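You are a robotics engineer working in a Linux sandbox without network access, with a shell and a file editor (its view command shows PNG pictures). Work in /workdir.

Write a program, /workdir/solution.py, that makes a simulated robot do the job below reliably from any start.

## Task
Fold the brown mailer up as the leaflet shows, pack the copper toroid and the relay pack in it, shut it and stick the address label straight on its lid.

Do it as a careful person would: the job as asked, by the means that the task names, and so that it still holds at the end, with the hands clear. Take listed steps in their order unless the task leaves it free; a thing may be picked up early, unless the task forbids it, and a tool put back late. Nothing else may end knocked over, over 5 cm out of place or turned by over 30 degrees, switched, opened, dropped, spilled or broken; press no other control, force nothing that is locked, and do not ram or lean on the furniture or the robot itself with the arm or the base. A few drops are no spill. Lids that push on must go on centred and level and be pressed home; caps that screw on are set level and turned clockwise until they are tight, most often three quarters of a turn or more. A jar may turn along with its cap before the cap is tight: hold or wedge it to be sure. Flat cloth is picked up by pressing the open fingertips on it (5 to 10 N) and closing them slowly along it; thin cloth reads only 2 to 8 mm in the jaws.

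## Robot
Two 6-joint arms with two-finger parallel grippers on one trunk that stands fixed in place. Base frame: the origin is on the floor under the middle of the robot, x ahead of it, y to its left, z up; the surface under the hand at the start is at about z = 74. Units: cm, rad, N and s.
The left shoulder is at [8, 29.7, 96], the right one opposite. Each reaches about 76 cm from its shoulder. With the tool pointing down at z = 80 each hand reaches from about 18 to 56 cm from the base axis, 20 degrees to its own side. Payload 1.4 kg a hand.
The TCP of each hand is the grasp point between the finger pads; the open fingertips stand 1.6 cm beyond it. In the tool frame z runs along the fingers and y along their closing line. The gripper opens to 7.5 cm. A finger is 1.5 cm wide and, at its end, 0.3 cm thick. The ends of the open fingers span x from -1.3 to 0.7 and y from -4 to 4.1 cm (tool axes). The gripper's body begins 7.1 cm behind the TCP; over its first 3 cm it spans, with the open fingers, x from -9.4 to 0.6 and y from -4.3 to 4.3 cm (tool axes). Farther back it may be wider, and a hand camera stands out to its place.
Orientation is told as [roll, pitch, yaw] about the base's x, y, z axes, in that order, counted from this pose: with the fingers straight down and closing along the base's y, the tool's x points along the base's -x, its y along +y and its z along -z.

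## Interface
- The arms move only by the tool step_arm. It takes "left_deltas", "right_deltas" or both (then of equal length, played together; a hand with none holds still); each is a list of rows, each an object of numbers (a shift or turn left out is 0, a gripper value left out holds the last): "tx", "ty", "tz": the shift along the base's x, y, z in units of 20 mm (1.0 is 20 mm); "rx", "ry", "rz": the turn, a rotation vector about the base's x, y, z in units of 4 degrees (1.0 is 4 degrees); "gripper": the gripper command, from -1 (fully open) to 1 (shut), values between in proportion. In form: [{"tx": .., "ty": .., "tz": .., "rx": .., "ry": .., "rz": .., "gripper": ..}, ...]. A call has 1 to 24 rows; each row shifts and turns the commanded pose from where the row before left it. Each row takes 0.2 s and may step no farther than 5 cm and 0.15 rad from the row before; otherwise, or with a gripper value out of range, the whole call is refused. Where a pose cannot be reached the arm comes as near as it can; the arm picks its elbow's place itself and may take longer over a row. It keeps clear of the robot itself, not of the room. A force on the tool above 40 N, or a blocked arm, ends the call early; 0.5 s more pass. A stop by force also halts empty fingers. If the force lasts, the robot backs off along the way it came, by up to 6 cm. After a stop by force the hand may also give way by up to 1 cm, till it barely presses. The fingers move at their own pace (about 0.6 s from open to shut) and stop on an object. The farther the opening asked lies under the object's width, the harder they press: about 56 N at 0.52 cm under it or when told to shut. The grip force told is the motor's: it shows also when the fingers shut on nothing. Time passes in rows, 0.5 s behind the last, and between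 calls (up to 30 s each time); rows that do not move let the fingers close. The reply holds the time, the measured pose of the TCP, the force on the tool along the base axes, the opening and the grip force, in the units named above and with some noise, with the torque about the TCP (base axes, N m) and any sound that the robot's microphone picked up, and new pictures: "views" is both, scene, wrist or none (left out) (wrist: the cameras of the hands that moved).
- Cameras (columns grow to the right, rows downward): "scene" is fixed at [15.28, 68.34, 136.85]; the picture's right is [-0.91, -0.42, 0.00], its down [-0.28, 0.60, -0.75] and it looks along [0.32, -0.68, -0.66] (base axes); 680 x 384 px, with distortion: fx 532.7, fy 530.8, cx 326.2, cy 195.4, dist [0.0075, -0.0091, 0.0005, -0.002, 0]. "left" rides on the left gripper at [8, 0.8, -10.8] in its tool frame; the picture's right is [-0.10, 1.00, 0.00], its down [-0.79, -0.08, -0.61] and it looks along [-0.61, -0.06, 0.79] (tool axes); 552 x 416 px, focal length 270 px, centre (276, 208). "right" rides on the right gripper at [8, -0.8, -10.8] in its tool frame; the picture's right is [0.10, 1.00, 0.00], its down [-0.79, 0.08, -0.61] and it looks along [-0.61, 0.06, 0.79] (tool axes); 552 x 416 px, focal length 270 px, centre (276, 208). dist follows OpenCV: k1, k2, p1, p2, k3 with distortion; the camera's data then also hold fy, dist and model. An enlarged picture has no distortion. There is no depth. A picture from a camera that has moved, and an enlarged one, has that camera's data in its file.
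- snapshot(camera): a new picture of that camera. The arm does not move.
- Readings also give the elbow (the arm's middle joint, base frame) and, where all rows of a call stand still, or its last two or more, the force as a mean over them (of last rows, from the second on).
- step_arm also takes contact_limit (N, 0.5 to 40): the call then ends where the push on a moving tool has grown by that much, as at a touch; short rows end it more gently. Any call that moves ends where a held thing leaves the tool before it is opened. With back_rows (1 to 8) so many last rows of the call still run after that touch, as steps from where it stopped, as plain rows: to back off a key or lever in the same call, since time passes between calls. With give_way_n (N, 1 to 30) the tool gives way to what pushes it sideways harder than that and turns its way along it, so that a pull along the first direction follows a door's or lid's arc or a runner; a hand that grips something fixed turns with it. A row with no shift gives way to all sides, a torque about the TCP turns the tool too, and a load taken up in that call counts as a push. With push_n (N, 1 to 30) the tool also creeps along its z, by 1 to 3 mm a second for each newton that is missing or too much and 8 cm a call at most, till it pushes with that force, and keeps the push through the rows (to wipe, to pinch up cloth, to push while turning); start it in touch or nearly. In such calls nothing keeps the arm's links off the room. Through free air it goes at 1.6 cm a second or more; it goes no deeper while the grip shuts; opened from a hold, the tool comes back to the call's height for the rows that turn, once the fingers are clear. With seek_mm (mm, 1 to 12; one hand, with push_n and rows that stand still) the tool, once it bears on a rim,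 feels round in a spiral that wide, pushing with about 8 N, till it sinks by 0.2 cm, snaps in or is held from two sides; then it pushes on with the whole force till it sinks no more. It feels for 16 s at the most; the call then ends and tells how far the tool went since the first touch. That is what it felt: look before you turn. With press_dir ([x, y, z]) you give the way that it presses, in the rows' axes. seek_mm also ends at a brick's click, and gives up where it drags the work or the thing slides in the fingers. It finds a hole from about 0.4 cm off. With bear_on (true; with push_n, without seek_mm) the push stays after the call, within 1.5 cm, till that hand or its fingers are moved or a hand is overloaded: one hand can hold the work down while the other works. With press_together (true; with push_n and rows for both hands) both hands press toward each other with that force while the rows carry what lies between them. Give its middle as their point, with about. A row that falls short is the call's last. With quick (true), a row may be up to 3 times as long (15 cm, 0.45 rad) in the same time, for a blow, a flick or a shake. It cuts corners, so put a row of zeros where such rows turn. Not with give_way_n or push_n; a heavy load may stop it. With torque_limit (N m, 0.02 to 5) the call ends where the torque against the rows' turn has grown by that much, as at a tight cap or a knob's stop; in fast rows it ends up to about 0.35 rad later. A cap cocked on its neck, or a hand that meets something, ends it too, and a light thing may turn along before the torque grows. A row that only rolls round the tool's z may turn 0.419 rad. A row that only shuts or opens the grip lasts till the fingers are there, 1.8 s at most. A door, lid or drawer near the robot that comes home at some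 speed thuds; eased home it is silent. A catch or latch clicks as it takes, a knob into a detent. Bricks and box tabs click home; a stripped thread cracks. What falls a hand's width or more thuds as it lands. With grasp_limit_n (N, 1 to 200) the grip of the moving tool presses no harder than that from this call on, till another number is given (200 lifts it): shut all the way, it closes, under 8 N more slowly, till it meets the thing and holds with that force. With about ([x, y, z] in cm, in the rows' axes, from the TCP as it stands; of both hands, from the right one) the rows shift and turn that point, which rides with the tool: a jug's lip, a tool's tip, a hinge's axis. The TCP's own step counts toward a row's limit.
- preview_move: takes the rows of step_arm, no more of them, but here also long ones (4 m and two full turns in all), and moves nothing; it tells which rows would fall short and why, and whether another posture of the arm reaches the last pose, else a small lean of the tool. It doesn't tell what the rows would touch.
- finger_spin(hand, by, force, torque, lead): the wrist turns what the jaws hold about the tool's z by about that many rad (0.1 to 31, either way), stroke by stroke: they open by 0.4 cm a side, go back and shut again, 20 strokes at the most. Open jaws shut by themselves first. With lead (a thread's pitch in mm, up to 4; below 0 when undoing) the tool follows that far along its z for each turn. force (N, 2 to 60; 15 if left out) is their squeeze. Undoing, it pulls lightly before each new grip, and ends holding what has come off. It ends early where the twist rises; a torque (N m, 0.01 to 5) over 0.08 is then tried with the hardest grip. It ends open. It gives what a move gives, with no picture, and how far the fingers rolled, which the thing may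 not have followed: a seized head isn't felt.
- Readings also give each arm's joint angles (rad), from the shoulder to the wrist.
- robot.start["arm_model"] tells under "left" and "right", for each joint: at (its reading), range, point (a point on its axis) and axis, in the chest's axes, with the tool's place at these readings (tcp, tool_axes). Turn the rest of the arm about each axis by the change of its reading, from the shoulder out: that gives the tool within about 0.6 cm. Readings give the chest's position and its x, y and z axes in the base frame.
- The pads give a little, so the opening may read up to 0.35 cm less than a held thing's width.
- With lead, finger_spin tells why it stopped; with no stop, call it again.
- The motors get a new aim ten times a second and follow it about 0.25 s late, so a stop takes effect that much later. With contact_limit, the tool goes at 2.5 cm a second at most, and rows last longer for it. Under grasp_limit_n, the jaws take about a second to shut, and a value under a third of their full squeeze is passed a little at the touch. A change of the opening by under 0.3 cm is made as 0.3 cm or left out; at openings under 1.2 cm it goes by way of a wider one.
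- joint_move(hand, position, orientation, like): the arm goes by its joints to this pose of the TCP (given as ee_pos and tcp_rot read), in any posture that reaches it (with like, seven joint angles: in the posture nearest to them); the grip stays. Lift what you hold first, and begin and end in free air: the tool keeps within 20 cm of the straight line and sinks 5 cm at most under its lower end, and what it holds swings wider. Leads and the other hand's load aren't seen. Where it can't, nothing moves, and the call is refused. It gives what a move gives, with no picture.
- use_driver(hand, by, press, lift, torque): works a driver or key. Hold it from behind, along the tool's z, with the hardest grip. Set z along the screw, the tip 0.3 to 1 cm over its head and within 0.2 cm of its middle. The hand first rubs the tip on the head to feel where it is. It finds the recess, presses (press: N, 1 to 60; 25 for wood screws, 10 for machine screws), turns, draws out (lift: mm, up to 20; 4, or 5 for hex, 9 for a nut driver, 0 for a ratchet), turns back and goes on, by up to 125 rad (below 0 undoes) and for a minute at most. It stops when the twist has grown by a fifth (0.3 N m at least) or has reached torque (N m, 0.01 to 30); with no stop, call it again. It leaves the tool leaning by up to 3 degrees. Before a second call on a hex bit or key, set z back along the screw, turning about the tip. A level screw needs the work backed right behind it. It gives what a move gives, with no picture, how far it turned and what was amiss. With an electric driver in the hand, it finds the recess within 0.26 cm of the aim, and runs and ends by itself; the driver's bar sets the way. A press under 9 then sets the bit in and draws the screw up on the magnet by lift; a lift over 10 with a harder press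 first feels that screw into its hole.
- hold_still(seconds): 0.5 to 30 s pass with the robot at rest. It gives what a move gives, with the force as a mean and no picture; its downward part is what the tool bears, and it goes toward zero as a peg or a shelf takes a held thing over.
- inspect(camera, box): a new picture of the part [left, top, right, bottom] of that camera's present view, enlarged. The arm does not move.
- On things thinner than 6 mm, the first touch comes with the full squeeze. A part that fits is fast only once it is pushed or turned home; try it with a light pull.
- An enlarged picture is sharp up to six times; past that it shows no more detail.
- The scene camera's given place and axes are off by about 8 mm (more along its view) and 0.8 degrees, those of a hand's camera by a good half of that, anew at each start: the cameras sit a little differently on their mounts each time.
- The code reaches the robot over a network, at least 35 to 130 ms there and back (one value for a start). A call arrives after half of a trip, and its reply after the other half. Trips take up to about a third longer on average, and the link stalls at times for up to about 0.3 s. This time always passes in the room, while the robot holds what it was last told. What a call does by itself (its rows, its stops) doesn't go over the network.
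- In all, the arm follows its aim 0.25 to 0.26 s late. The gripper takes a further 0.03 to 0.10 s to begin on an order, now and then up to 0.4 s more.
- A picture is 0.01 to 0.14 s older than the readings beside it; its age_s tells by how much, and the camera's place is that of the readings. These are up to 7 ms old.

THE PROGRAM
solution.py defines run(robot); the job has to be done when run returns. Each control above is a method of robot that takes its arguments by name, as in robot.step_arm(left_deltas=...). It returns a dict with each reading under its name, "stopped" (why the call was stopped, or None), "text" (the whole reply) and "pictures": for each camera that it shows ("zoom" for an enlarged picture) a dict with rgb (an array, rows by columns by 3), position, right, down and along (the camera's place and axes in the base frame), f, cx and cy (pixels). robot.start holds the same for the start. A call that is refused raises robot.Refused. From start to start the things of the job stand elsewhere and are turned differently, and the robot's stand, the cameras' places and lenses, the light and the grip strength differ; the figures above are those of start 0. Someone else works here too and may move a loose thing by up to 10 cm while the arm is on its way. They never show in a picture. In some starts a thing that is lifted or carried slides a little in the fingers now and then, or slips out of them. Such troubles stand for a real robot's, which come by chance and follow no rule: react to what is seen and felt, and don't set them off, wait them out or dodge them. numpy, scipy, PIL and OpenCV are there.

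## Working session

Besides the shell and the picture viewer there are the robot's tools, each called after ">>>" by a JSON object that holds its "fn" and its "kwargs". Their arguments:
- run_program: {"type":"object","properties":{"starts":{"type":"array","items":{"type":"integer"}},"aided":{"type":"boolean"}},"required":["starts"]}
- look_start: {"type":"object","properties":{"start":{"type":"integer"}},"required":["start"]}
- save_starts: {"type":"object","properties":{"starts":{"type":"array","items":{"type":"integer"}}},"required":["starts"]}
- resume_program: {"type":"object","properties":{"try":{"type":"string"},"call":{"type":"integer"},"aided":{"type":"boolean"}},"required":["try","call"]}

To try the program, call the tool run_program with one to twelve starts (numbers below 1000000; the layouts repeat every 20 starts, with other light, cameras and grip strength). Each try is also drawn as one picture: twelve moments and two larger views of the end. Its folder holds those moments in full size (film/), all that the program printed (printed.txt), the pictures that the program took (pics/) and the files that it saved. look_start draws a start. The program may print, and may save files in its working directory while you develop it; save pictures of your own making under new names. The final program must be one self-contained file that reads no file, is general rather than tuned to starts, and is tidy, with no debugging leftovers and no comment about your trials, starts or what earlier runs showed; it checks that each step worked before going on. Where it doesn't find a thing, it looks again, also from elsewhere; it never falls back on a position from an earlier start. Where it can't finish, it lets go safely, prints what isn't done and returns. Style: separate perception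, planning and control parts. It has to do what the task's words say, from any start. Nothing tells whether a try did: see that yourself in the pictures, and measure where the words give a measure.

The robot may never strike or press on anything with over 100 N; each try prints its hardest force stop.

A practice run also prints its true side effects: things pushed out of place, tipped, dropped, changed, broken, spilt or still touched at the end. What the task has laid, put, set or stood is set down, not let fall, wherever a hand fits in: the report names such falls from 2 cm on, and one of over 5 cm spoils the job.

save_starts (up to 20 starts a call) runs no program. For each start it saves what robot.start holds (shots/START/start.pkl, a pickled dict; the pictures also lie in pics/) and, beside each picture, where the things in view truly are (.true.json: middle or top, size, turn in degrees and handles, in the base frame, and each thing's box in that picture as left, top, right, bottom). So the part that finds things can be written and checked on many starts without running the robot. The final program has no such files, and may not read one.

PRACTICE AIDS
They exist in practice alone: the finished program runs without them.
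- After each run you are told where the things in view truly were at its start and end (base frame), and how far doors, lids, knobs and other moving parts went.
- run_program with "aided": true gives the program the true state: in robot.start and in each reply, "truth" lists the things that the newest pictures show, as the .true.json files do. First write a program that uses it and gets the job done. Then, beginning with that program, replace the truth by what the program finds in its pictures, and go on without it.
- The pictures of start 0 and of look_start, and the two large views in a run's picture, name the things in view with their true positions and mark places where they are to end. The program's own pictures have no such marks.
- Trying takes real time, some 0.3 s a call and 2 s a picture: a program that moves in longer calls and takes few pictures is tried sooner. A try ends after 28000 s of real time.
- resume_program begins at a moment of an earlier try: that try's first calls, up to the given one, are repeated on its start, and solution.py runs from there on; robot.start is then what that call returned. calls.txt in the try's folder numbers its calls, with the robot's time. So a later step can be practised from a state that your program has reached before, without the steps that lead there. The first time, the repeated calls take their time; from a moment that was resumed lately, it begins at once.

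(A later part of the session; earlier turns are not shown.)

```bash
cd /workdir && cat src/35_strokes.py
```

```text
# ---------------------------------------------------------------- planning: strokes, in the mailer's frame

OPEN = 7.5
CREASE_MOMENT = 0.7  # N cm, for each cm of crease
PRESS = 20.0  # N: with which a hand holds the blank down
FACE_SLOPE = rad(8)  # of the fingers' outer faces


class Step:
    """One row's aim for one hand: the tool's pose, the opening, and a force to push with at a point of the tool."""

    def __init__(self, target, width=None, force=None, at=(0, 0, TIP)):
        self.target, self.width, self.force, self.at = target, width, force, at

    def within(self, frame):
        return Step(frame @ self.target, self.width, None if self.force is None else frame[:3, :3] @ self.force, self.at)


def raised(tool, height):
    return pose(height * Z) @ tool


class Edge:
    """A spot on the outer edge of a panel that lies on the table, and the arc on which it rises."""

    def __init__(self, name, spot):
        _, point, self.axis, _ = PANELS[name]
        self.name, self.out = name, np.cross(Z, self.axis)
        self.moment = CREASE_MOMENT * np.ptp(PANELS[name][3] @ self.axis)
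        self.length = (vec(*spot, 0) - point) @ self.out
        self.hinge = vec(*spot, CARD / 2) - self.length * self.out

    def direction(self, angle):
        return self.out * math.cos(angle) + Z * math.sin(angle)


class Pinch:
    """Raises a flat panel with one hand: one open finger stands on its parent, the other is shut on its edge,
    and the hand rolls over the standing finger."""

    FIRST_ROLL, WIDTH = rad(8), 4.5
    # From try to try: degrees by which the standing finger is lower, the gap left at the edge, and the press (N).
    TRIES = ((0, 0.45, 19), (0.6, 0.65, 21), (-0.6, 0.55, 21), (1.2, 0.5, 19), (-1.2, 0.7, 20))
    SQUEEZE = dict(grasp_limit_n=20)

    def __init__(self, edge, hand, side, slant, roll):
        self.edge, self.hand, self.roll = edge, hand, rad(roll)
        upright = aimed(Z + side * math.tan(rad(slant)), side)
        outer, self.middle = np.sign(upright[:, 1] @ edge.out) * Y, vec(0.45 * np.sign(slant), 0, TIP)
        self.catching, self.standing = self.middle + 3.73 * outer, self.middle - 3.8 * outer
        self.axes = rot(-edge.axis * (CARD + 0.03) / OPEN) @ upright
        rolling = self.rolling(self.start(), np.linspace(0, self.roll, 3), 25)
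        self.stroke = [Step(raised(self.start(), 2.5), OPEN)] + rolling + [Step(raised(rolling[-1].target, 3), OPEN)]

    def start(self, angle=0.0, attempt=0):
        """The tool's pose before its fingers shut on a panel that stands at this angle."""
        tilt, gap, _ = self.TRIES[attempt % len(self.TRIES)]
        spot = self.edge.hinge * [1, 1, 0] + self.edge.out * (self.edge.length * math.cos(angle) + gap + 0.3 * (angle > 0))
        level = placed(self.axes, spot, self.catching)
        if angle > 0:
            return turn_about(apply(level, self.standing), self.edge.axis * 0.3 * self.edge.length * math.sin(angle) / OPEN) @ level
        return turn_about(apply(level, self.middle), self.edge.axis * rad(tilt)) @ level

    def rolling(self, start, rolls, press):
        return [Step(turn_about(apply(start, self.standing), self.edge.axis * roll) @ start, self.WIDTH, -Z * press, self.standing)
                for roll in rolls]

    def fits(self, room, frame, angles):
        return (apply(frame @ self.start(), self.catching)[0] > room.things["table"].edge + 0.6
                and room.allows(self.hand, [step.within(frame) for step in self.stroke], standing_card(frame, [angles], family(self.edge.name))))


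class Press:
    """Holds the mailer down with the shut fingertips."""

    def __init__(self, axes, point, force=PRESS, width=0.0, touched=()):
        lowest = tip_corner(axes, -Z) * [1, abs(axes[2, 1]) > 0.05, 1]
        self.tool, self.force, self.width, self.touched = placed(axes, point, lowest), -Z * force, width, touched
        self.approach = raised(self.tool, 2)

    def taking(self):
        return [Step(raised(self.tool, 1))] + touch_down(self.tool, -self.force[2])

    def loosening(self):
        return []

    def leaving(self):
        return [Step(self.tool, force=-Z * press) for press in (5, 0)] + [Step(raised(self.tool, z)) for z in (0.5, 1.5, 3)]


def leaning_axes(side, near, out, back, turn):
    """Tool axes that lean by so many degrees toward two directions, the camera being turned from the second toward the first."""
    return aimed(Z + side * math.tan(rad(out)) + near * math.tan(rad(back)), near * math.cos(rad(turn)) + side * math.sin(rad(turn)))


def presses(hand, points, frame, height=CARD, force=PRESS, touched=()):
    """Ways for one hand to press on one of these points, the more upright ones first."""
    side = frame[:3, :3].T @ Y * -SIDES[hand]
    near = frame[:3, :3].T @ -X
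    leans = [(15, 15), (25, 0), (25, 25), (5, 30), (25, -15), (38, 0), (35, 25), (15, 40), (38, -20), (48, 0), (45, 30),
             (54, 0), (54, 25)]
    axes = [leaning_axes(side, near, *lean, turn) for lean in leans for turn in (45, 0, 90)]
    return [Press(a, vec(*point, height), force, 0.0, touched) for point in points for a in axes]


class Grip:
    """Holds the mailer by the faces of a panel."""

    width = 5.0

    def __init__(self, tool, touched, first, force=5, reach_in=5.0):
        """`first` is the pose in which the panel is taken."""
        self.tool, self.touched, self.first, self.force, self.reach_in = tool, touched, first, -Z * force, reach_in
        self.approach = self.first @ pose(-reach_in * Z)

    def taking(self):
        return ([Step(blend(self.approach, self.first, share)) for share in (0.2, 0.5, 0.76, 1, 1)]
                + [Step(self.first, 0)] * 4 + self.setting())

    def setting(self):
        return [Step(blend(self.first, self.tool, share), force=self.force) for share in np.linspace(0.2, 1, 5)]

    def loosening(self):
        return [Step(self.tool, 0, self.force * 0.3)] + [Step(self.tool, self.width)] * 2

    def leaving(self):
        return [Step(self.tool @ pose(-Z * self.reach_in * k)) for k in (0.2, 0.6, 1)]


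class FrontGrip(Grip):
    """Holds the mailer by its front wall, and sets that wall upright."""

    def __init__(self, hand, angles, along, slant, height=2.8, width=5.0):
        side, self.hand, self.width, self.wall = SIDES[hand] * X, hand, width, angles["front"]
        flat = placed(aimed(-Y + side * math.tan(rad(slant)), side), vec(0, -HALF_WIDTH - height, CARD / 2) + along * side, (0, 0, TIP))
        upright, first = (panel_poses({"front": wall})["front"] @ flat for wall in (rad(89), self.wall))
        super().__init__(upright, ("front",), first, 9, np.interp(slant, [38, 57], [5, 6.5]))

    def lifting(self, tilts):
        """Steps that tilt the mailer about its back edge by so many degrees."""
        return [Step(tilted(rad(tilt)) @ self.tool) for tilt in tilts]

    def rocking(self, tilts):
        """Steps that tilt the mailer about its edge on this hand's side by so many degrees."""
        s = SIDES[self.hand]
        return [Step(turn_about(s * HALF_LENGTH * X, s * rad(tilt) * Y) @ self.tool) for tilt in tilts]


def front_grips(hand, angles):
    return [FrontGrip(hand, angles, along, slant) for slant in (28, 38) for along in (4.4, 3.2)]


class Fold:
    """Folds a raised panel right over with the flat of the shut fingers while the other hand holds the blank."""

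    DEPTH = 1.8

    def __init__(self, edge, hand, side, slant, lean, anchors):
        """The fingers slant to one side, and lean outward, by so many degrees."""
        self.edge, self.hand, self.anchors, self.hold = edge, hand, anchors, None
        self.axes = aimed(Z + edge.out * math.tan(rad(lean)) + side * math.tan(rad(slant)), side)
        self.face = rad(90 - lean) + FACE_SLOPE
        self.corner = tip_corner(self.axes, -edge.out - Z)
        self.stroke = [Step(self.tool(rad(angle), depth, beyond))
                       for angle, depth, beyond in ((25, 1.4, 1), (65, 1.6, 0), (110, self.DEPTH, 0), (155, self.DEPTH, 0))]

    def tool(self, angle, depth=0.0, beyond=0.0):
        """The tool's pose with the panel's edge lying on the finger, `depth` above its tip."""
        edge = self.edge
        tip = (edge.hinge + edge.length * edge.direction(angle) - depth * edge.direction(max(angle, self.face))
               - CARD / 2 * edge.direction(angle + math.pi / 2))
        return placed(self.axes, tip + beyond * edge.out, self.corner)

    def fits(self, room, frame, angles):
        """Whether both hands have room with the mailer in this frame; chooses the holding hand's pose."""
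        holder, name = OTHER[self.hand], self.edge.name
        if not room.allows(self.hand, [step.within(frame) for step in self.stroke], standing_card(frame, [angles], family(name))):
            return False
        swept = [{name: angle} for angle in rad([45, 70, 90, 110, 135, 160])]
        self.hold = choose_hold(room, holder, frame, presses(holder, self.anchors, frame), self.stroke, swept)
        return self.hold is not None


class Together:
    """Strokes of several kinds that must all have room; of each kind the first that has is chosen."""

    def __init__(self, *kinds):
        self.kinds, self.chosen = kinds, []

    def fits(self, room, frame, angles):
        found = (fitting(room, frame, ways, angles) for ways in self.kinds)
        self.chosen = list(itertools.takewhile(bool, found))
        return len(self.chosen) == len(self.kinds)


def pinches(hands):
    """The ways to raise the flat front wall, the preferred ones first."""
    return [Pinch(Edge("front", (along * SIDES[hand], -10.2)), hand, SIDES[hand] * X, slant, roll)
            for roll in (30, 25) for hand in hands for slant in (0, 8, 15) for along in (3.5, 7)]


def front_folds():
    """The ways to fold the raised front wall over."""
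    return [Fold(Edge("front", (along * s, -10.2)), hand, s * X, slant, lean, [(-2 * s, 2.6), (-4 * s, 2.6)])
            for lean in (0, -10) for slant in (12, 22, 30) for along in (5.5, 7.5) for hand, s in SIDES.items()]


def touch_down(tool, press, at=(0, 0, TIP)):
    """Steps that bring the fingertips down on a spot and press."""
    return [Step(raised(tool, z)) for z in (0.5, 0.15)] + [Step(tool, force=-Z * press * k, at=at) for k in (0.3, 0.65, 1, 1)]
```

```bash
cd /workdir && cat src/36_pushes.py
```

```text
def _finger_surface():
    """Points over the finger on the tool's +y side, with the jaws shut."""
    points = []
    for back in np.r_[np.arange(0, 3, 0.25), np.arange(3, 7.3, 0.5)]:
        low, high, thickness = finger_section(back)
        points += [(x, y, TIP - back) for x in np.linspace(low, high, 3 + int(2 * (high - low))) for y in (0, thickness)]
    return np.array(points)


FINGER_SURFACE = _finger_surface()


def leaning(side, back, camera):
    """Tool axes with the wrist so many degrees toward the mailer's right and toward its front."""
    return aimed(Z + X * math.tan(rad(side)) - Y * math.tan(rad(back)), camera)


class Stage:
    """A moment of a push: hinge angles (degrees), the fingertip's spot on the panel, the tool's axes, the force,
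    how far the finger stays off the panel, and the opening."""

    def __init__(self, angles, spot, axes, force=0.0, off=0.0, width=0.0):
        self.angles, self.spot, self.axes, self.force, self.off, self.width = angles, vec(*spot), axes, force, off, width

    def toward(self, other, share):
        mix = lambda a, b: a + (b - a) * share
        return Stage({name: mix(angle, other.angles[name]) for name, angle in self.angles.items()},
                     mix(self.spot, other.spot), blend(pose(rotation=self.axes), pose(rotation=other.axes), share)[:3, :3],
                     mix(self.force, other.force), mix(self.off, other.off), mix(self.width, other.width))


class Push:
    """Turns panels by pushing on the outside of one of them with a finger, while the other hand holds the mailer."""

    GAIN, CORRECTIONS = 1.2, 2  # N for each cm that the finger trails, and how often that is made up at a stage

    def __init__(self, hand, panel, angles, stages, returns, holds, finger=0, touched=(), reach_in=4.5):
        """`returns` are the stages on the way back; `finger` picks one of the open fingers by its side of the tool;
        `touched` are further panels that the fingers may touch; `holds` gives the other hand's choices for a frame."""
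        self.hand, self.panel, self.rest, self.stages, self.returns = hand, panel, angles, stages, returns
        self.holds, self.finger, self.touched, self.hold, self.reach_in = holds, finger, [panel, *touched], None, reach_in

    def tip(self, stage):
        return vec(0, self.finger * stage.width / 2, TIP)

    def angles(self, stage):
        return {**self.rest, **{name: rad(angle) for name, angle in stage.angles.items()}}

    def normal(self, stage):
        return panel_poses(self.angles(stage))[self.panel][:3, 2]

    def step(self, stage, more=np.zeros(3)):
        """The step at which the finger lies against the panel, by its tip or by its face."""
        panel = panel_poses(self.angles(stage))[self.panel]
        tool = placed(stage.axes, apply(panel, vec(*stage.spot, 0)), self.tip(stage))
        sides = [self.finger] if stage.width else (-1, 1)
        surface = np.vstack([(FINGER_SURFACE + Y * stage.width / 2) * [1, side, 1] for side in sides])
        local = apply(inv(panel) @ tool, surface)
        through = np.where(inside_polygon(PANELS[self.panel][3], local), local[:, 2], -np.inf)
        first = np.argmax(through)
        return Step(pose(-panel[:3, 2] * (through[first] + stage.off)) @ tool, stage.width,
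                    panel[:3, :3] @ self.force(stage) + more, surface[first])

    def force(self, stage):
        """The finger's force, in the axes of the flat blank."""
        return stage.force * Z

    def between(self, a, b, stride=0.9):
        """The stages after a up to b, one for each row."""
        stages = (a, a.toward(b, 0.5), b)
        tools = [self.step(stage).target for stage in stages]
        tips = [apply(tool, self.tip(stage)) for tool, stage in zip(tools, stages)]
        count = math.ceil(max(np.linalg.norm(np.diff(tips, axis=0), axis=1).sum() / stride, gap(tools[0], tools[2])[1] / 0.07, 1))
        return [a.toward(b, (i + 1) / count) for i in range(count)]

    def drawn_back(self, stage, share=1.0):
        return self.step(stage).target @ pose(-Z * self.reach_in * share)

    def fits(self, room, frame, _):
        """Whether both hands have room with the mailer in this frame; chooses the holding hand's pose."""
        stages = self.stages[:1] + [a.toward(b, share) for a, b in zip(self.stages, self.stages[1:]) for share in (0.5, 1)]
        stroke = [self.step(stage) for stage in stages]
        ends = [Step(self.drawn_back(stage), stage.width) for stage in (self.stages[0], self.returns[-1])]
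        if not room.allows(self.hand, [step.within(frame) for step in stroke + ends], None):
            return False
        states = [self.angles(stage) for stage in stages]
        others = [name for name in PANEL_NAMES if name not in self.touched]
        for state, step in zip(states, stroke):
            postures = room.postures(self.hand, frame @ step.target, step.width)
            if (card_gap(postures, standing_card(frame, [state], self.touched), slice(None)) < 0.2
                    or card_gap(postures, standing_card(frame, [state], others), slice(FINGER_BALLS, None)) < 0.3):
                return False
        if self.holds is None:
            return True
        self.hold = choose_hold(room, OTHER[self.hand], frame, self.holds(frame), stroke + ends,
                                states + [self.angles(self.returns[-1])])
        return self.hold is not None


class Swing(Push):
    """Turns a panel that is gripped by its faces; the stages give the tool's axes in the flat blank."""

    def step(self, stage, more=np.zeros(3)):
        panel = panel_poses(self.angles(stage))[self.panel]
        return Step(panel @ placed(stage.axes, vec(*stage.spot, CARD / 2), (0, 0, TIP)), stage.width, more)

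    def nearest_stage(self, tool):
        course = (stage for a, b in zip(self.stages[1:], self.stages[2:]) for stage in self.between(a, b))
        return min(course, key=lambda stage: gap(self.step(stage).target, tool)[0])


def pressing(hand, points):
    return lambda frame: presses(hand, points, frame)


def among(holds):
    return lambda _: holds


def card_gap(postures, card, balls):
    """Least distance from some of a hand's balls to these points of card."""
    return (cKDTree(card).query(postures.centres[balls])[0] - postures.radii[balls]).min() if len(card) else np.inf


def back_wall_pushes(angles, end):
    """The ways to lift the back wall over by the side edge of the tuck."""
    start = deg(angles["back"])
    for lean, back, turn in ((48, 20, 0), (48, 35, 0), (48, 28, 25), (48, 35, 25), (48, 42, 0), (40, 28, 0)):
        for hand, s in SIDES.items():
            stage = lambda wall, force, off=0.0: Stage(
                {"back": wall, "lid": 9 * force, "tuck": 2 * force}, (5.6 * s, 21),
                leaning(s * lean, np.interp(wall, [20, 80], [back, 0]), heading(rad(s * turn - 90))), force, off)
            stages = [stage(start, 0, np.interp(start, [7, 14], [0, 1.5]))]
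            stages += [stage(wall, 0.9) for wall in np.linspace(start + 12, end, max(2, math.ceil((end - start) / 30)))]
            anchors = [(-u * s, v) for u, v in ((12, -2.5), (13.5, -2.5), (16.5, -2.5), (13.5, 1), (16.5, 2))]
            anchors += [(-7 * s, -2), (-7.8 * s, -3)] * (end < 90)
            yield Push(hand, "tuck", angles, stages, [stage(0.56 * end, 0, 0.8)], pressing(OTHER[hand], anchors))


class BaseTilt:
    """Starts the crease of the flat back wall: one hand presses that wall down, the other tilts the base up by the front wall
    and then goes under the tuck."""

    LEAST_SET = rad(15)

    def __init__(self, grip, tilt, end):
        self.hand, self.grip, self.tilt, self.end = grip.hand, grip, tilt, end
        self.hold = self.push = None

    def fits(self, room, frame, angles):
        holder, tilts = OTHER[self.hand], np.linspace(0, self.tilt, 4)
        stroke = [Step(self.grip.approach, self.grip.width)] + self.grip.lifting(tilts)
        if not room.allows(self.hand, [step.within(frame) for step in stroke], None):
            return False
        states = [{**angles, "front": rad(89), "tilt": tilt, "back": tilt} for tilt in rad(tilts)]
        spots = [(u * SIDES[holder], 6.3) for u in (6.5, 10.5)]
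        self.hold = choose_hold(room, holder, frame, presses(holder, spots, frame), stroke, states)
        if self.hold is None:
            return False
        raised_wall = {**angles, "back": self.LEAST_SET}
        self.push = fitting(room, frame, (push for push in back_wall_pushes(raised_wall, self.end) if push.hand == self.hand), raised_wall)
        return self.push is not None


def base_tilts(angles):
    grips = [FrontGrip(hand, angles, *grip) for grip in ((4.4, 38), (3.4, 48, 3.3), (2.6, 57, 3.7)) for hand in HANDS]
    return [BaseTilt(grip, tilt, end) for end in (132, 100) for tilt in (56, 50) for grip in grips]


def front_wall_raisings(hands, angles):
    """The ways to fold the front wall over, and before that to raise it if it is too flat to get behind."""
    return [Together(front_folds()) if angles["front"] > rad(15) else Together(front_folds(), pinches(hands))]


def back_wall_uprightings(angles):
    """The ways to hold the back wall against its ears' stop, so that it stays nearly upright."""
    for push in back_wall_pushes(angles, 97):
        push.returns[0].angles["back"] = 84
        yield push


def wall_creases(angles):
    """The ways to press the raised back wall as far over as it goes, so that it will stay upright."""
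    for lean, back, u in ((52, -14, 0), (58, -14, 0), (52, -20, 2)):
        for hand, s in SIDES.items():
            stage = lambda wall, force, off=0.0: Stage({"back": wall, "lid": 3 * force}, (u * s, 13.2),
                                                       leaning(s * lean, np.interp(wall, [75, 105, 145], [back, 0, 8]), -Y), force, off)
            stages = [stage(deg(angles["back"]), 0, 1.5), stage(105, 0.6), stage(130, 1.2), stage(143, 3.5)]
            yield Push(hand, "lid", angles, stages, [stage(110, 0), stage(84, 0, 1)],
                       pressing(OTHER[hand], [(-u * s, -2.5) for u in (12, 13.5, 16.5)]), touched=["tuck"])


def back_ear_pushes(side, angles, end=152):
    """The ways to sweep an ear of the back wall round until it nearly lies on that wall."""
    name, s = side + " back ear", SIDES[side]
    start = deg(angles[name])
    for lean, back, turn in ((55, 46, 100), (53, 40, 90)):
        axes = leaning(s * lean, back, s * heading(rad(-s * turn)))
        stage = lambda ear, force, off=0.0: Stage({name: ear, "back": np.interp(ear, [60, 150], [91, 72])},
                                                  (11.6 * s, HALF_WIDTH + np.interp(ear, [0, 156], [2.4, 1.9])), axes, force, off)
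        stages = [stage(start, 0, 1.6)] + [stage(ear, np.interp(ear, [30, 90], [2.2, 1.5]))
                                           for ear in np.linspace(start + 25, end, math.ceil((end - start) / 32))]
        yield Push(side, name, {**angles, "front": rad(89)}, stages, [stage(120, 0), stage(88, 0, 0.7)],
                   among(front_grips(OTHER[side], angles)))


def front_ear_swings(side, angles):
    """The ways to grip an ear of the front wall from above and turn it round."""
    name, s = side + " front ear", SIDES[side]
    for end, slant, start in ((160, 0, 20), (156, 8, 24), (160, 0, 32)):
        axes = aimed(-Y - s * X * math.tan(rad(slant)), -s * X)
        stage = lambda ear, width=0: Stage({name: ear}, (11.5 * s, -7.1), axes, 0, 0, width)
        start = max(start, deg(angles[name]))
        yield Swing(side, name, angles, [stage(start, 5), stage(start), stage(90), stage(end)], [stage(94), stage(94, 2.5)],
                    pressing(OTHER[side], [(-u * s, v) for u, v in ((5, 0), (12, 0), (13.5, -2.5))]), touched=["front"])


def roll_pushes(side, angles):
    """The ways to raise a side wall and curl its strip over the ears, ending with a finger on either side of it."""
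    s = SIDES[side]
    names = [side + part for part in (" outer", " top", " inner")]
    for back in (31, 36, 25):
        def stage(wall, top, inner, reach, lean, force, width=0.0):
            return Stage(dict(zip(names, (wall, top, inner))), (s * (15.11 + reach), np.interp(wall, [15, 70], [-2.5, 0])),
                         leaning(s * lean, np.interp(wall, [20, 90], [5, back]), -Y), force, 0, width)
        stages = [stage(5, 4, 3, 4.4, 52, 0), stage(15, 12, 6, 4.2, 48, 0.7), stage(40, 22, 10, 3.6, 32, 0.7),
                  stage(65, 22, 10, 3.6, 15, 0.7), stage(88, 24, 10, 3.6, 5, 0.8), stage(92, 48, 12, 3.6, 0, 1.6, 3.0),
                  stage(91, 76, 12, 3.8, 0, 1.6, 5.8), stage(90, 96, 20, 4.0, 0, 1.6, 5.2),
                  stage(90, 96, 48, 4.2, 0, 1.6, 3.8), stage(90, 90, 70, 4.2, 0, 1.6, 2.4)]
        yield Push(side, names[2], {**angles, "front": rad(89)}, stages, stages[-1:], among(front_grips(OTHER[side], angles)), s,
                   names[:2] + [side + " front ear", side + " back ear"])


def rolls(sides, angles):
    return (push for side in sides for push in roll_pushes(side, angles))


def across(side, slant):
    """Tool axes for gripping a panel by its faces, with the wrist toward the blank's back and so far to one side."""
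    return aimed(Y * math.cos(rad(slant)) + SIDES[side] * X * math.sin(rad(slant)), SIDES[side] * X - Y)


def tuck_grips(hand, angles, then):
    """Holds on the flat tuck's side edge, which take the lid from some hinge angles to others."""
    flats = [placed(across(hand, slant), vec(5.6 * SIDES[hand], 20.8, CARD / 2), (0, 0, TIP)) for slant in (79, 85)]
    return [Grip(panel_poses(then)["tuck"] @ flat, ("tuck",), panel_poses(angles)["tuck"] @ flat, 1, 3.4) for flat in flats]


def leaned(angles, lean):
    """The hinge angles once the lid has been taken to a slope in degrees, with the back wall giving its share."""
    wall = angles["back"] + 0.35 * (rad(lean) - slope(angles, "lid"))
    return {**angles, "back": wall, "lid": rad(lean) - wall}


def swing(hand, name, angles, spot, axes, course, holds):
    """Grips a panel and takes it through a course of slopes for the lid and angles for itself; the last is its rest."""
    def stage(state, width=0):
        lid = leaned(angles, state[0])
        return Stage({"back": deg(lid["back"]), "lid": deg(lid["lid"]), name: state[1]}, spot, axes, 0, 0, width)
    return Swing(hand, name, angles, [stage(course[0], 5.5)] + [stage(state) for state in course[:-1]],
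                 [stage(course[-1]), stage(course[-1], 2.5)], among(holds), touched=["lid", "tuck", hand + " wing"])


def wing_swings(side, angles):
    """The ways to crease a wing while the other hand holds the lid upright, with the tuck bent out of the way."""
    name, held = side + " wing", {**angles, "tuck": angles["tuck"] - rad(11)}
    for end in (152, 148, 143):
        course = [(88, angle) for angle in (deg(angles[name]), 75, end, 92)]
        for slant in (35, 32):
            yield swing(side, name, held, (11.7 * SIDES[side], 15.3), across(side, slant), course,
                        tuck_grips(OTHER[side], angles, leaned(held, 88)))


def tuck_swings(angles):
    """The ways to crease the tuck, while the other hand tilts the mailer back to bring the turn within the wrist's range."""
    for tilt in (20, 24, 28, 32):
        for slant in (60, 50, 72):
            for hand, s in SIDES.items():
                stage = lambda tuck, share, width=0: Stage({"tilt": tilt * share, "lid": -4 * share, "tuck": tuck}, (5.7 * s, 21.1),
                                                           across(hand, slant), 0, 0, width)
                start, grips = deg(angles["tuck"]), [FrontGrip(OTHER[hand], angles, 2.6, low, 3.7, 3.2) for low in (59, 55)]
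                yield Swing(hand, "tuck", angles, [stage(start, 0, 5), stage(start, 0), stage(max(start, 45), 0.7), stage(109, 1)],
                            [stage(75, 0.5), stage(60, 0), stage(60, 0, 2)], among(grips),
                            touched=["lid", hand + " wing"], reach_in=3.6)


def lid_presses(hand, frame, spot, force):
    """Ways to press on the level lid."""
    return presses(hand, [spot], frame, HEIGHT + CARD, force, ("lid", "tuck", *WINGS))


def lid_press(room, frame, spot, force, hands=HANDS):
    """The first hand and hold with room for pressing on a spot of the lid, or None."""
    return next(((hand, hold) for hand in hands for hold in lid_presses(hand, frame, spot, force)
                 if room.allows(hand, [Step(hold.tool, 0, hold.force).within(frame)], None)), None)


class FrontStop:
    """A finger before the front wall, for the mailer to lean on."""

    width, touched = 0.0, ("front",)

    def __init__(self, axes, along):
        self.tool = placed(axes, vec(along, -HALF_WIDTH, 3.2), tip_corner(axes, Y))
        self.force, self.approach = Y * 0.01, pose(vec(0, -2, 2)) @ self.tool

    def taking(self):
        return [Step(pose(vec(0, -y, z)) @ self.tool) for y, z in ((2, 1), (1.8, 0), (1.2, 0), (0.6, 0), (0, 0))]

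    def loosening(self):
        return []

    def leaving(self):
        return [Step(pose(vec(0, -y, 0)) @ self.tool @ pose(-back * Z)) for y, back in ((0.5, 0), (1, 1), (1, 3), (1, 5), (1, 7))]


class Shutting:
    """Shuts the lid with one open hand: its front finger bends the tuck in, the other closes on the lid behind it,
    the wedge so held is led in behind the front wall, and the rear finger presses the lid down. The other hand keeps
    the mailer from sliding while the lid is steep."""

    REACH, WIDE = 3.6, 5.6  # of the fingertips beyond the tuck's crease, and their opening at first

    def __init__(self, hand, angles, side, first):
        """The wrist leans to the side throughout, and at first by so many degrees to the front."""
        self.hand, self.rest, self.hold = hand, angles, None
        self.upright = aimed(Z + SIDES[hand] * X * math.tan(rad(side)), SIDES[hand] * X)
        start, bent = vec(deg(angles["lid"]), deg(angles["tuck"]), first), vec(10, 100, -20)
        wedge = lambda lid, tuck: (lid + tuck / 2 - 90, 2 * self.REACH * math.cos(rad(tuck / 2)))
        mixes = lambda a, b, count: np.linspace(a, b, count + 1)[1:]
        self.approach = raised(self.step("tuck", start[:2], first, self.WIDE).target, 2.5)
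        self.bending = [Step(raised(self.approach, -down), self.WIDE) for down in (1, 1.8, 2.4)]
        self.bending += [self.step("tuck", row[:2], row[2], self.WIDE, row[3]) for row in mixes([*start, 0.8], [*bent, 2.5], 7)]
        self.bending += [self.step("tuck", row[:2], *row[2:], 2.5) for row in mixes([*bent, self.WIDE], [18, 102, *wedge(18, 102)], 4)]
        self.leaning = [self.step("lid", state, *wedge(*state), 2.5, np.interp(state[0], [20, 50], [2.5, 1.3]))
                        for state in mixes([18, 102], [46, 108], 8)]
        self.leading = [self.step("lid", state, *wedge(*state), 3, 0.7) for state in ((49, 113), (52, 117), (55, 117), (58, 115))]
        self.leading += [self.step("lid", (lid, 90), 26, 3.8, 3.5) for lid in mixes(58, 72, 4)]
        self.pressing = [self.step("lid", (lid, 90), lean, width, 4) for lid, lean, width in mixes([72, 26, 3.8], [77, 0, 4.4], 5)]
        self.pressing += [self.step("lid", (lid, 90), 0, width, force) for lid, width, force in (
            (78, 5.4, 5), (79, 6.4, 5), (83, 6.4, 6), (87, 6.4, 8), (90, 6.4, 10), (90, 6.4, 13), (90, 6.4, 13))]

    def state(self, lid, tuck):
        return {**self.rest, "lid": rad(lid), "tuck": rad(tuck)}

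    def step(self, panel, state, lean, width, down=0.0, forward=0.0):
        """The step with a fingertip on the tuck or the lid, at these angles of the two; the wrist leans to the front."""
        way, axes = 1 if panel == "tuck" else -1, rot(X * rad(lean)) @ self.upright
        spot = vec(SIDES[self.hand], PANELS["tuck"][1][1] + way * self.REACH, 0)
        tip = vec(0.6, -way * np.sign(self.upright[1, 1]) * width / 2, TIP)
        return Step(placed(axes, apply(panel_poses(self.state(*state))[panel], spot), tip), width, -Z * down - Y * forward, tip)

    def fits(self, room, frame, _):
        held = [Step(self.approach, self.WIDE)] + self.bending[::3] + self.leaning[::-4]
        if not room.allows(self.hand, [step.within(frame) for step in held + self.leading[::-3] + self.pressing[::2]], None):
            return False
        s = -SIDES[self.hand]
        stops = [FrontStop(leaning(s * side, front, s * X), s * along) for along in (1, 2.5) for side in (48, 56) for front in (14, 24)]
        self.hold = choose_hold(room, OTHER[self.hand], frame, stops, held, [self.rest, self.state(46, 106)])
        return self.hold is not None


def shuttings(angles):
    return (Shutting(hand, angles, side, first) for first in (-8, 4) for side in (30, 40) for hand in HANDS)
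```

```bash
cd /workdir && cat src/30_reach.py src/32_routes.py; cat exp/live.py exp/p2.py
```

```text
# ---------------------------------------------------------------- planning: what the arms can reach

WRIST = vec(-4.4, 0, -16.62)  # where the last two joints' axes meet, in the tool frame


def _between(a, b, count):
    return [np.asarray(a) + (np.asarray(b) - np.asarray(a)) * share for share in np.linspace(0, 1, count)]


def finger_section(back):
    """A finger's extent along the tool's x, and its thickness, so far behind its tip."""
    return -0.55 - 0.87 * back, 0.6, np.interp(back, [0, 2.6, 7], [0.28, 0.65, 2.1])


def _finger_balls():
    balls = []
    for back in (0.3, 1.1, 2.1, 3.3, 4.7, 6.2, 7.7):
        low, high, thickness = finger_section(back)
        radius = max(thickness / 2, 0.3)
        balls += [(x, thickness / 2, TIP - back, radius)
                  for x in np.linspace(low + radius, high - radius, 2 + int((high - low) / 2.2))]
    balls.append((-8.6, 1.1, -6.3, 1.15))
    return np.vstack([np.array(balls) * [1, side, 1, 1] for side in (-1, 1)])


# Balls that cover a hand with shut fingers (x, y, z in the tool frame, and radius); the fingers' come first, their racks' last.
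FINGER_BALLS = len(_finger_balls())
HAND_BALLS = np.vstack(
    [_finger_balls()] + [(x, y, -8.2, 1.0) for x in (-8.6, -5.9, -3.2, -0.4) for y in (-3.5, -1.2, 1.2, 3.5)]
    + [(-4.4, 0, -12.5, 3.3), (*WRIST, 4.0)] + _between((1.5, 0, -11.7, 0.9), (8.7, 0, -11.7, 1.7), 4)
    + [(-8.4, -4.8, -8.2, 0.7), (-0.6, 4.8, -8.2, 0.7)])
JAW_SIDES = np.r_[np.sign(HAND_BALLS[:FINGER_BALLS, 1]), np.zeros(len(HAND_BALLS) - FINGER_BALLS - 2), 1, -1]


class Postures:
    """Closed-form joint angles of one arm for an array of tool poses, and balls that cover the arm."""

    UPPER, FORE, FORE_SKEW, LINK = 26.4, 25.22, rad(13.76), 7.39

    def __init__(self, kinematics, tools, widths=0.0):
        side = -SIDES[kinematics.hand]
        column, shoulder_z = kinematics.points[0], kinematics.points[1, 2]
        axes, origin = tools[..., :3, :3], tools[..., :3, 3]
        wrist = origin + axes @ WRIST
        away = (wrist - column) * [1, 1, 0]
        distance = np.linalg.norm(away, axis=-1)
        out = away / distance[..., None]
        across = np.cross(Z, out)
        dot = lambda a, b: np.sum(a * b, -1)
        in_plane = lambda angle: out * np.sin(angle)[..., None] + Z * np.cos(angle)[..., None]
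        along = axes[..., 2]
        dip = (np.arctan2(dot(along, out), along[..., 2]) + rad(80)) % rad(360) - rad(80)
        link, knuckle = in_plane(dip), in_plane(dip + rad(90))
        r, z = distance - self.LINK * np.sin(dip) - 2.0, wrist[..., 2] - self.LINK * np.cos(dip) - shoulder_z
        bend = np.arccos(np.clip((r ** 2 + z ** 2 - self.UPPER ** 2 - self.FORE ** 2) / (2 * self.UPPER * self.FORE), -1, 1))
        lift = np.arctan2(r, z) - np.arctan2(self.FORE * np.sin(bend), self.UPPER + self.FORE * np.cos(bend))
        elbow = bend + self.FORE_SKEW
        spin = np.arctan2(-side * dot(axes[..., 0], np.cross(along, knuckle)), dot(axes[..., 0], knuckle))
        self.q = np.stack([-side * np.arctan2(out[..., 1], out[..., 0]), lift, elbow, dip - lift - elbow,
                           np.arccos(np.clip(-side * dot(along, across), -1, 1)), spin], -1)
        low, high = kinematics.limits.T
        self.margin = np.minimum(np.minimum(self.q - low, high - self.q).min(-1), bend - rad(33))

        fourth, fore = wrist - self.LINK * link, in_plane(lift + bend)
        arm = (_between(fourth - 24 * fore, fourth - 5 * fore, 6) + [fourth - 1.1 * across, fourth + 1.1 * across]
               + _between(fourth + 2 * link - 5.2 * knuckle, wrist - 6.2 * knuckle, 3))
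        own = HAND_BALLS[:, :3] + (np.asarray(widths)[..., None] / 2 * JAW_SIDES)[..., None] * Y
        hand = origin[..., None, :] + own @ np.swapaxes(axes, -1, -2)
        self.centres = np.concatenate([hand, np.stack(arm, -2)], -2)
        self.radii = np.r_[HAND_BALLS[:, 3], [3.0] * 6, [4.3] * 2, [3.7] * 3]


def clearance(a, b, radii):
    """Least distance between two sets of balls; leading axes broadcast."""
    apart = np.linalg.norm(a[..., :, None, :] - b[..., None, :, :], axis=-1)
    return (apart - radii[:, None] - radii[None, :]).min((-1, -2))


TIP_CORNERS = np.array([(x, y, TIP) for x in (-0.55, 0.6) for y in (-0.28, 0.28)])
ARM_GAP = 1.5


def tip_corner(axes, direction):
    """The corner of the shut fingertips that lies farthest along a direction."""
    return TIP_CORNERS[np.argmax(TIP_CORNERS @ axes.T @ direction)]


class Block:
    """An obstacle: a box with a pose and half sizes."""

    def __init__(self, place, half):
        self.place, self.half = place, np.asarray(half, float)

    def distance(self, points):
        beyond = np.abs(apply(inv(self.place), points)) - self.half
        return np.linalg.norm(np.maximum(beyond, 0), axis=-1) + np.minimum(beyond.max(-1), 0)


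class Room:
    """What the arms have to keep clear of."""

    BEAM = Block(pose((0, 0, 81)), (16.6, 43, 5.3))

    def __init__(self, kinematics, belief):
        self.kinematics, self.belief, self.things = kinematics, belief, {}
        self.caution = 0.0  # more distance to keep from the robot itself, after it has refused a move

    def without(self, *names):
        room = copy.copy(self)
        room.things = {name: thing for name, thing in self.things.items() if name not in names}
        return room

    def postures(self, hand, tools, widths=0.0):
        return Postures(self.kinematics[hand], np.asarray(tools), widths)

    def commanded(self, hand, steps):
        """The postures that the motors are sent to for these steps: off by the arm's errors, and farther in a push."""
        arm, tools = self.kinematics[hand], []
        for step, q in zip(steps, self.postures(hand, [step.target for step in steps]).q):
            tool = step.target if step.force is None else arm.chain(q + arm.lead(q, step.force, step.at))[0]
            tools.append(twisted(tool, -self.belief.arm_error(hand, error_basis(arm, q, 0))))
        return self.postures(hand, tools, [step.width or 0 for step in steps])

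    def body_leeway(self, hand, postures):
        """For each posture, how far (cm) it stays from the robot's body and from the joints' limits."""
        centres, radii, own = postures.centres, postures.radii, slice(len(HAND_BALLS))
        column = np.linalg.norm((centres[..., own, :] - self.kinematics[hand].points[0])[..., :2], axis=-1)
        return np.minimum.reduce([(self.BEAM.distance(centres) - radii).min(-1), (column - radii[own] - 8).min(-1),
                                  deg(postures.margin) / 5])

    def leeway(self, hand, postures, card=None):
        """The same, with the table, the things on it and these points of card counted in."""
        centres, radii, body = postures.centres, postures.radii, slice(FINGER_BALLS, None)
        gaps = [self.body_leeway(hand, postures), (centres[..., body, 2] - radii[body] - TABLE_Z).min(-1)]
        gaps += [(block.distance(centres) - radii).min(-1) for block in self.things.values()]
        if card is not None and len(card):
            gaps.append((cKDTree(card).query(centres, distance_upper_bound=9)[0] - radii).min(-1))
        return np.minimum.reduce(gaps)

    def allows(self, hand, stroke, card, margin=0.4):
        """Whether a hand can go through these steps."""
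        postures = self.postures(hand, [step.target for step in stroke], [step.width or 0 for step in stroke])
        return (self.leeway(hand, postures, card).min() > margin
                and self.body_leeway(hand, self.commanded(hand, stroke)).min() > 0.6 + self.caution)
def rest_pose(hand, height=94.0):
    """A place for a hand that has nothing to do."""
    side = -SIDES[hand]
    return pose((36, 30 * side, height), aimed(Z - 0.2 * X, -X + 0.3 * side * Y))


def sweep(room, route, stride, turn):
    """Tool poses of both hands on the way through a list of joint angles, in steps of a given size."""
    stages = []
    for start, end in zip(route, route[1:]):
        poses = lambda share: {hand: room.kinematics[hand].chain(start[hand] + share * (end[hand] - start[hand]))[0] for hand in HANDS}
        coarse = [poses(share) for share in np.linspace(0, 1, 5)]
        steps = np.array([gap(a[hand], b[hand]) for a, b in zip(coarse, coarse[1:]) for hand in HANDS]) / [stride, turn]
        count = max(1, math.ceil(4 * steps.max()))
        stages += [poses((i + 1) / count) for i in range(count)]
    return stages


def lifted(room, hand, tool, height):
    """Joint angles with the fingertips at least so high, as nearly over the given pose as the arm can."""
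    rise = max(0.0, height - apply(tool, [0, 0, TIP])[2])
    inward = unit((room.kinematics[hand].points[0] - tool[:3, 3]) * [1, 1, 0])
    tilts = [turn_about(tool[:3, 3], np.cross(Z, inward) * rad(tilt)) @ tool for tilt in (0, 10, 20, 30, 40)]
    postures = room.postures(hand, [raised(option, rise) for option in tilts])
    return postures.q[np.argmax(postures.margin > rad(4))]


def plan_route(room, now, targets, widths, card):
    """Poses for both hands, row by row, from the present ones to the targets, clear of everything and slower where
    room is scant, and the row from which on the fingers may move; `widths` are their openings at the start and at the end."""
    goals = {**now, **targets}
    joints = lambda tools: {hand: room.postures(hand, tools[hand]).q for hand in HANDS}
    rests = joints({hand: rest_pose(hand) for hand in HANDS})
    top = max([card[:, 2].max()] + [TABLE_Z + 2]) + 2.5

    def candidates(now, goals):
        start, end = joints(now), joints(goals)
        yield [start, end]
        for height in (top, top + 4, top + 9):
            up, over = ({hand: lifted(room, hand, tools[hand], height) if hand in targets else start[hand]
                         for hand in HANDS} for tools in (now, goals))
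            yield [start, up, end]
            yield [start, over, end]
            yield [start, up, over, end]
            for hand in targets if len(targets) == 2 else ():
                yield [start, up, {**up, hand: over[hand]}, over, end]
            yield [start, up, {**up, **{hand: rests[hand] for hand in targets}}, over, end]

    def routes():
        """The plain ways first, then those on which a hand leaves or arrives along its fingers."""
        yield from candidates(now, goals)
        for back in (7, 13):
            for hand in targets:
                away, before = ({**tools, hand: tools[hand] @ pose(-back * Z)} for tools in (now, goals))
                yield from (route + [joints(goals)] for route in candidates(now, before))
                yield from ([joints(now)] + route for route in candidates(away, goals))

    def leeways(tools):
        shares = np.linspace(0, 1, len(tools))
        postures = {hand: room.postures(hand, [stage[hand] for stage in tools], np.interp(shares, [0.3, 0.6], widths[hand])) for hand in HANDS}
        apart = clearance(postures["left"].centres, postures["right"].centres, postures["left"].radii)
        return np.array([room.leeway(hand, postures[hand], card) for hand in targets] + [apart - 0.5])

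    def shortfall(route):
        lacks = np.maximum(needed[:, None] - leeways(sweep(room, route, 2.0, 0.15)), 0)
        return lacks.max() + 0.03 * lacks.sum()

    def bent(route, lack):
        """The route with its corners shifted at random, for as long as that gives more room."""
        random = np.random.default_rng(0)
        route = route[:1] + [{hand: a[hand] + (b[hand] - a[hand]) * share for hand in HANDS} for a, b in zip(route, route[1:]) for share in (0.5, 1)]
        for _ in range(500):
            trial, hand, first = list(route), random.choice(list(targets)), random.integers(1, len(route) - 1)
            shift = random.normal(0, rad(random.choice([3, 8])), 6)
            for i in range(first, min(first + random.integers(1, 4), len(route) - 1)):
                trial[i] = {**route[i], hand: route[i][hand] + shift}
            lack, route = min((lack, route), (shortfall(trial), trial), key=lambda pair: pair[0])
            if lack < 0.05:
                break
        return lack, route

    needed, best = np.minimum(leeways([now, goals]).min(1) - 0.15, 1.5), (np.inf, None)
    for route in routes():
        best = min(best, (shortfall(route), route), key=lambda pair: pair[0])
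        if best[0] == 0:
            break
    lack, route = best if best[0] < 0.15 else bent(best[1], best[0])
    if lack > 0.8:
        raise Trouble("no clear way for the hands")
    stages = sweep(room, route, 1.2, 0.037)
    paces, rows = 1 + np.digitize(minimum_filter1d(leeways(stages).min(0), 5), [2, 3.5]), [-1]
    while rows[-1] < len(stages) - 1:
        rows.append(min(rows[-1] + paces[rows[-1] + 1], len(stages) - 1))
    return [stages[row] for row in rows[1:]], np.searchsorted(rows[1:], len(stages) // 3)


def standing_card(frame, states, without=()):
    """Points of the panels that stand clear of the table, for each of these sets of hinge angles."""
    points = np.vstack([mailer_points(angles, [name for name in PANEL_NAMES if name not in without]) for angles in states])
    return apply(frame, points[points[:, 2] > 0.6])


def choose_hold(room, hand, frame, holds, stroke, states):
    """The first of these holds that leaves room for the other hand's stroke and for the panels it moves, or None."""
    tools, touched = np.array([hold.tool for hold in holds]), holds[0].touched
    tilt = max(state.get("tilt", 0) for state in states) * isinstance(holds[0], FrontGrip)
    states = [{**state, "tilt": 0.0} for state in states] if tilt else states
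    postures = room.postures(hand, frame @ np.stack([tools, [hold.approach for hold in holds]], 1), holds[0].width)
    fit = room.leeway(hand, postures, standing_card(frame, [states[0], states[-1]], touched)).min(1) > 0.6
    fit &= room.leeway(hand, room.postures(hand, frame @ tools), standing_card(frame, states, touched)) > 0.6
    fit &= room.leeway(hand, room.postures(hand, frame @ tilted(tilt) @ tools)) > 0.6
    worker = room.commanded(OTHER[hand], [step.within(frame) for step in stroke])
    for index in np.flatnonzero(fit):
        if clearance(postures.centres[index, :, None], worker.centres, worker.radii).min() > ARM_GAP:
            pushing = room.commanded(hand, [Step(holds[index].tool, force=holds[index].force).within(frame)])
            if min(room.body_leeway(hand, pushing).min() - 0.4, clearance(pushing.centres, worker.centres, worker.radii).min() - ARM_GAP) > room.caution:
                return holds[index]
    return None
import pickle,time,os,traceback
np.set_printoptions(precision=2,suppress=True,linewidth=200)
AL=lambda n:n.replace(' wall top',' top').replace(' lid wing',' wing').replace(' wall','').replace(' flap','')
AB=lambda n:''.join(w[0] for w in n.replace('wing','g').split()) if ' ' in n else n
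FR=lambda f:None if f is None else np.r_[f[:2,3],deg(yaw_of(f))].round(1)
T0=time.time()
import builtins
def print(*a,**k):
    with open("out.txt","a") as f: builtins.print(*a,file=f)
class Spy:
    def __init__(s,robot,n=0): s.r=robot; s.n=n; s.start=robot.start; s.Refused=robot.Refused; s.truth={}; s.fresh={}; s.t=0; s.eat(robot.start)
    def eat(s,r):
        s.fresh.update({t['name'].replace('brown mailer ',''):t for t in (r.get('truth') or [])}); s.truth.update(s.fresh); s.t=r.get('time',s.t)
    def __getattr__(s,name):
        def f(**k):
            s.n+=1; r=getattr(s.r,name)(**k)
            if name not in('snapshot','inspect'): s.fresh={}
            s.eat(r)
            if 'left_ee_pos' in r and name!='snapshot':
                open('log.txt','a').write('%d %.1f %s '%(s.n,r['time'],''.join(h[0]+str(len(k[h+'_deltas'])) for h in HANDS if h+'_deltas' in k) or name)+' | '.join('%s w%.2f f%s'%(r[h+'_ee_pos'],r[h+'_grip_width'],r[h+'_wrist_force']) for h in HANDS)+'\n')
            for l in r['text'].split('\n'):
                if name not in('inspect','snapshot') and l.strip() and not l.startswith(('time','left_','right_','chest','truth','picture','stops so far','left joints','right joints')): print('   [%d] %s'%(s.n,l[:110]))
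            return r
        return f
def overlay(belief,p,name,polys=()):
    im=cv2.cvtColor(p.rgb,cv2.COLOR_RGB2BGR).copy(); poses=Model(belief.box,belief.angles).poses
    for c in [apply(t,c[3]) for t,c in zip(poses,PANELS.values())]+list(polys):
        cv2.polylines(im,[np.clip(p.project(c)*16,-1e5,1e5).astype('i4')],True,(0,255,0),1,cv2.LINE_AA,4)
    cv2.imwrite(name+'.jpg',im)
def compare(w,tag):
    fr=w.rig.robot.fresh; T={AL(n):t['now'] for n,t in fr.items() if 'now' in t}; m=fr.get('brown mailer'); A=w.belief.angles; b=FR(w.belief.box)
    s='  %s[%d] box %s'%(tag,w.rig.robot.n,b)
    if m: s+=' err %s%s'%(np.r_[b[:2]-m['centre'][:2],(b[2]-m['yaw']+180)%360-180].round(1),' TILT %s'%m['tilt'] if m['tilt'] else '')
    if T: s+=' '+' '.join('%s=%d/%d%s'%(AB(n),T[n],deg(A[n]),'!!'*int(abs(T[n]-deg(A[n]))>5)) for n in HINGES if n in T and (abs(T[n]-deg(A[n]))>2.5 or (tag=='obs' and abs(T[n])>3 and n not in w.locked)))
    else: s+=' '+' '.join('%s=%d'%(AB(n),deg(A[n])) for n in HINGES if tag=='obs' and abs(A[n])>.05 and n not in w.locked)
    print(s,flush=True)
def keep(w,pics,before,tag,**more):
    n=w.rig.robot.n
    pickle.dump(dict(pics=[{k:v for k,v in p.__dict__.items() if k not in('smooth','warmth','colours')} for p in pics],mean=before.mean,cov=before.cov,truth=dict(w.rig.robot.fresh),**more),open('k%03d_%s.pkl'%(n,tag),'wb'))
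    for p in pics: overlay(w.belief,p,'s%03d_%s_%s'%(n,tag,p.source))
def hook(cls,name):
    def deco(f):
        old=getattr(cls,name); setattr(cls,name,lambda s,*a,**k:f(old,s,*a,**k))
    return deco
PICS=[]; PEEK=set()
@hook(Rig,'picture')
def _(old,s,*a):
    p=old(s,*a); PICS.append(p); return p
@hook(Watcher,'look')
def _(old,s,*hands):
    PICS.clear(); b=s.belief.copy()
    try: old(s,*hands)
    finally: compare(s,'look'); keep(s,PICS,b,'look')
@hook(Watcher,'observe')
def _(old,s,hinges=()):
    PICS.clear(); b=s.belief.copy(); old(s,hinges); compare(s,'obs'); keep(s,PICS,b,'obs',hinges=hinges,locked=set(s.locked))
@hook(Watcher,'survey')
def _(old,s):
    PICS.clear()
    try: old(s)
    finally: keep(s,PICS,s.belief,'survey')
    compare(s,'survey'); print('   edge',s.table.edge,'side',s.table.side,'label',FR(s.label),[(i.name,FR(f)) for i,f in s.places.items()])
@hook(Watcher,'sight_item')
def _(old,s,item,hand):
    PICS.clear(); r=old(s,item,hand); t=s.rig.robot.fresh.get(item.name,{}); print('  item',item.name,r,FR(s.places[item]),t.get('centre'),t.get('yaw')); keep(s,PICS,s.belief,'item'); return r
@hook(Watcher,'contents')
def _(old,s):
    PICS.clear(); r=old(s); fr=s.rig.robot.fresh; print('  contents',[i.name for i in r],[(apply(inv(s.belief.box),fr[i.name]['centre']),fr[i.name]['tilt']) for i in ITEMS if i.name in fr]); keep(s,PICS,s.belief,'contents'); return r
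@hook(Watcher,'sight_label')
def _(old,s,hand,frame,*a,**k):
    PICS.clear(); r=old(s,hand,frame,*a,**k); t=s.rig.robot.fresh.get('address label',{})
    print('  label',hand,None if r is None else np.r_[r[:3,3],deg(yaw_of(r))],t.get('centre'),t.get('yaw'),t.get('tilt')); keep(s,PICS,s.belief,'label',frame=frame)
    for p in PICS: overlay(s.belief,p,'s%03d_label_%s'%(s.rig.robot.n,p.source),[apply(frame if r is None else r,LABEL_HALF*np.array([[1,1,0],[1,-1,0],[-1,-1,0],[-1,1,0]]))])
    return r
def snap(w,tag):
    p=w.close_up('scene',apply(w.belief.box,np.array([(u,v,z) for u in(-16,16) for v in(-9,12) for z in(0,12)])))
    if p is not None: cv2.imwrite('s%03d_%s.jpg'%(w.rig.robot.n,tag.replace(' ','_')),p.rgb[...,::-1])
    return ' '.join('%s=%d'%(AB(AL(n)),t['now']) for n,t in w.rig.robot.fresh.items() if 'now' in t and abs(t['now'])>3 and AL(n) not in w.locked)
BOTH=set()
def note(s,tag,hand,**v):
    if tag in BOTH:
        PICS.clear(); ps=[s.rig.picture(h) for h in HANDS]; keep(s.watcher,ps,s.belief,tag,hand=hand)
    a=s.arms[hand]; B=inv(s.belief.box); r=s.rig.reply
    print('     %s[%d] %s tip %s w %.2f f %s'%(tag,s.rig.robot.n,hand[0],apply(B@a.tool,FINGERTIP).round(1),a.opening,r[hand+'_wrist_force']),' '.join('%s %s'%(k,np.round(x,1)) for k,x in v.items() if k!='label'),snap(s.watcher,tag) if tag in PEEK else '',flush=True)
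Bench.note=note
@hook(Bench,'back_off')
def _(old,s):
    print('     trouble:',snap(s.watcher,'trouble'),[l.name for l in traceback.extract_tb(__import__('sys').exc_info()[2])][1:]); old(s)
@hook(Job,'move')
def _(old,s,goal):
    print('  move',FR(s.belief.box),'->',FR(goal)); old(s,goal)
def save(job,name):
    rig,w=job.rig,job.watcher
    pickle.dump(dict(n=rig.robot.n,start={k:v for k,v in rig.robot.start.items()},mean=job.belief.mean,cov=job.belief.cov,reply={k:v for k,v in rig.reply.items() if k!='pictures'},
      arms={h:{k:v for k,v in a.__dict__.items() if k not in('belief','kinematics')} for h,a in rig.arms.items()},table=w.table.__dict__,places={i.name:f for i,f in w.places.items()},label=w.label,locked=w.locked,
      job={k:v for k,v in job.__dict__.items() if k not in('rig','belief','room','watcher','bench','handling','peel','laying','layout')},layout=job.layout and job.layout.__dict__),open(name,'wb'))
def restore(robot,path):
    st=pickle.load(open(path,'rb')); spy=Spy(robot,st['n']); spy.start=st['start']; job=Job(spy); w=job.watcher
    job.belief.mean,job.belief.cov=st['mean'],st['cov']; job.rig.reply=st['reply']; job.__dict__.update(st['job'])
    if st.get('layout'): job.layout=Layout.__new__(Layout); job.layout.verdicts={}; job.layout.__dict__.update(st['layout'])
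    for h,a in job.rig.arms.items(): a.__dict__.update(st['arms'][h])
    tb=Table.__new__(Table); tb.__dict__.update(st['table']); tb.__dict__.setdefault('side',min(-58,st['label'][1,3]-24)); job.room.things['table']=tb; w.note_label(st['label']); w.locked=st['locked']
    for i in ITEMS:
        if i.name in st['places']: w.note_item(i,st['places'][i.name])
    return job
CMD={h:[] for h in HANDS}
@hook(Arm,'row')
def _(old,s,*a,**k):
    r=old(s,*a,**k); CMD[s.hand].append((s.command,s.width)); return r
@hook(Rig,'send')
def _(old,s,rows,**k):
    try: return old(s,rows,**k)
    finally:
        for h,c in CMD.items():
            if c:
                P=s.room.postures(h,[x[0] for x in c],[x[1] for x in c]); lee=(s.room.BEAM.distance(P.centres)-P.radii).min(-1)
                if lee.min()<1.5 or 'out of reach' in s.reply['text']:
                    pickle.dump((s.robot.n,h,c[:],lee,[l for l in s.reply['text'].split('\n') if 'out of reach' in l]),open('beam.pkl','ab'))
            c.clear()
STOP=[]; CAP=[3000]
@hook(Job,'next_task')
def _(old,s):
    t=old(s); save(s,'cp%03d.pkl'%s.rig.robot.n); print('TASK',t and t[0],'call',s.rig.robot.n,'t %.0f'%s.rig.robot.t,'real %.0f cpu %.0f'%(time.time()-T0,time.process_time()),flush=True)
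    return None if t and (t[0] in STOP or time.time()-T0>CAP[0]) else t
real_run=run
FROM=[None]
def run(robot):
    try:
        if robot.start['time']>1: resume(robot,*FROM)
        else: real_run(Spy(robot))
    except Exception: print('CRASH',traceback.format_exc()[-1500:])
def resume(robot,tr,n,retry=True):
    job=restore(robot,'/workdir/runs/%s/cp%03d.pkl'%(tr,n))
    try: job.work(); print('DONE')
    except Trouble as t: print('Not done:',t); job.bench.back_off()
    job.rig.travel(**{h:rest_pose(h) for h in HANDS})
PEEK|={'pressed','left','rolled','pinched','curled','tilted','under','handed'}
Job.MOST_TRIES=5
```

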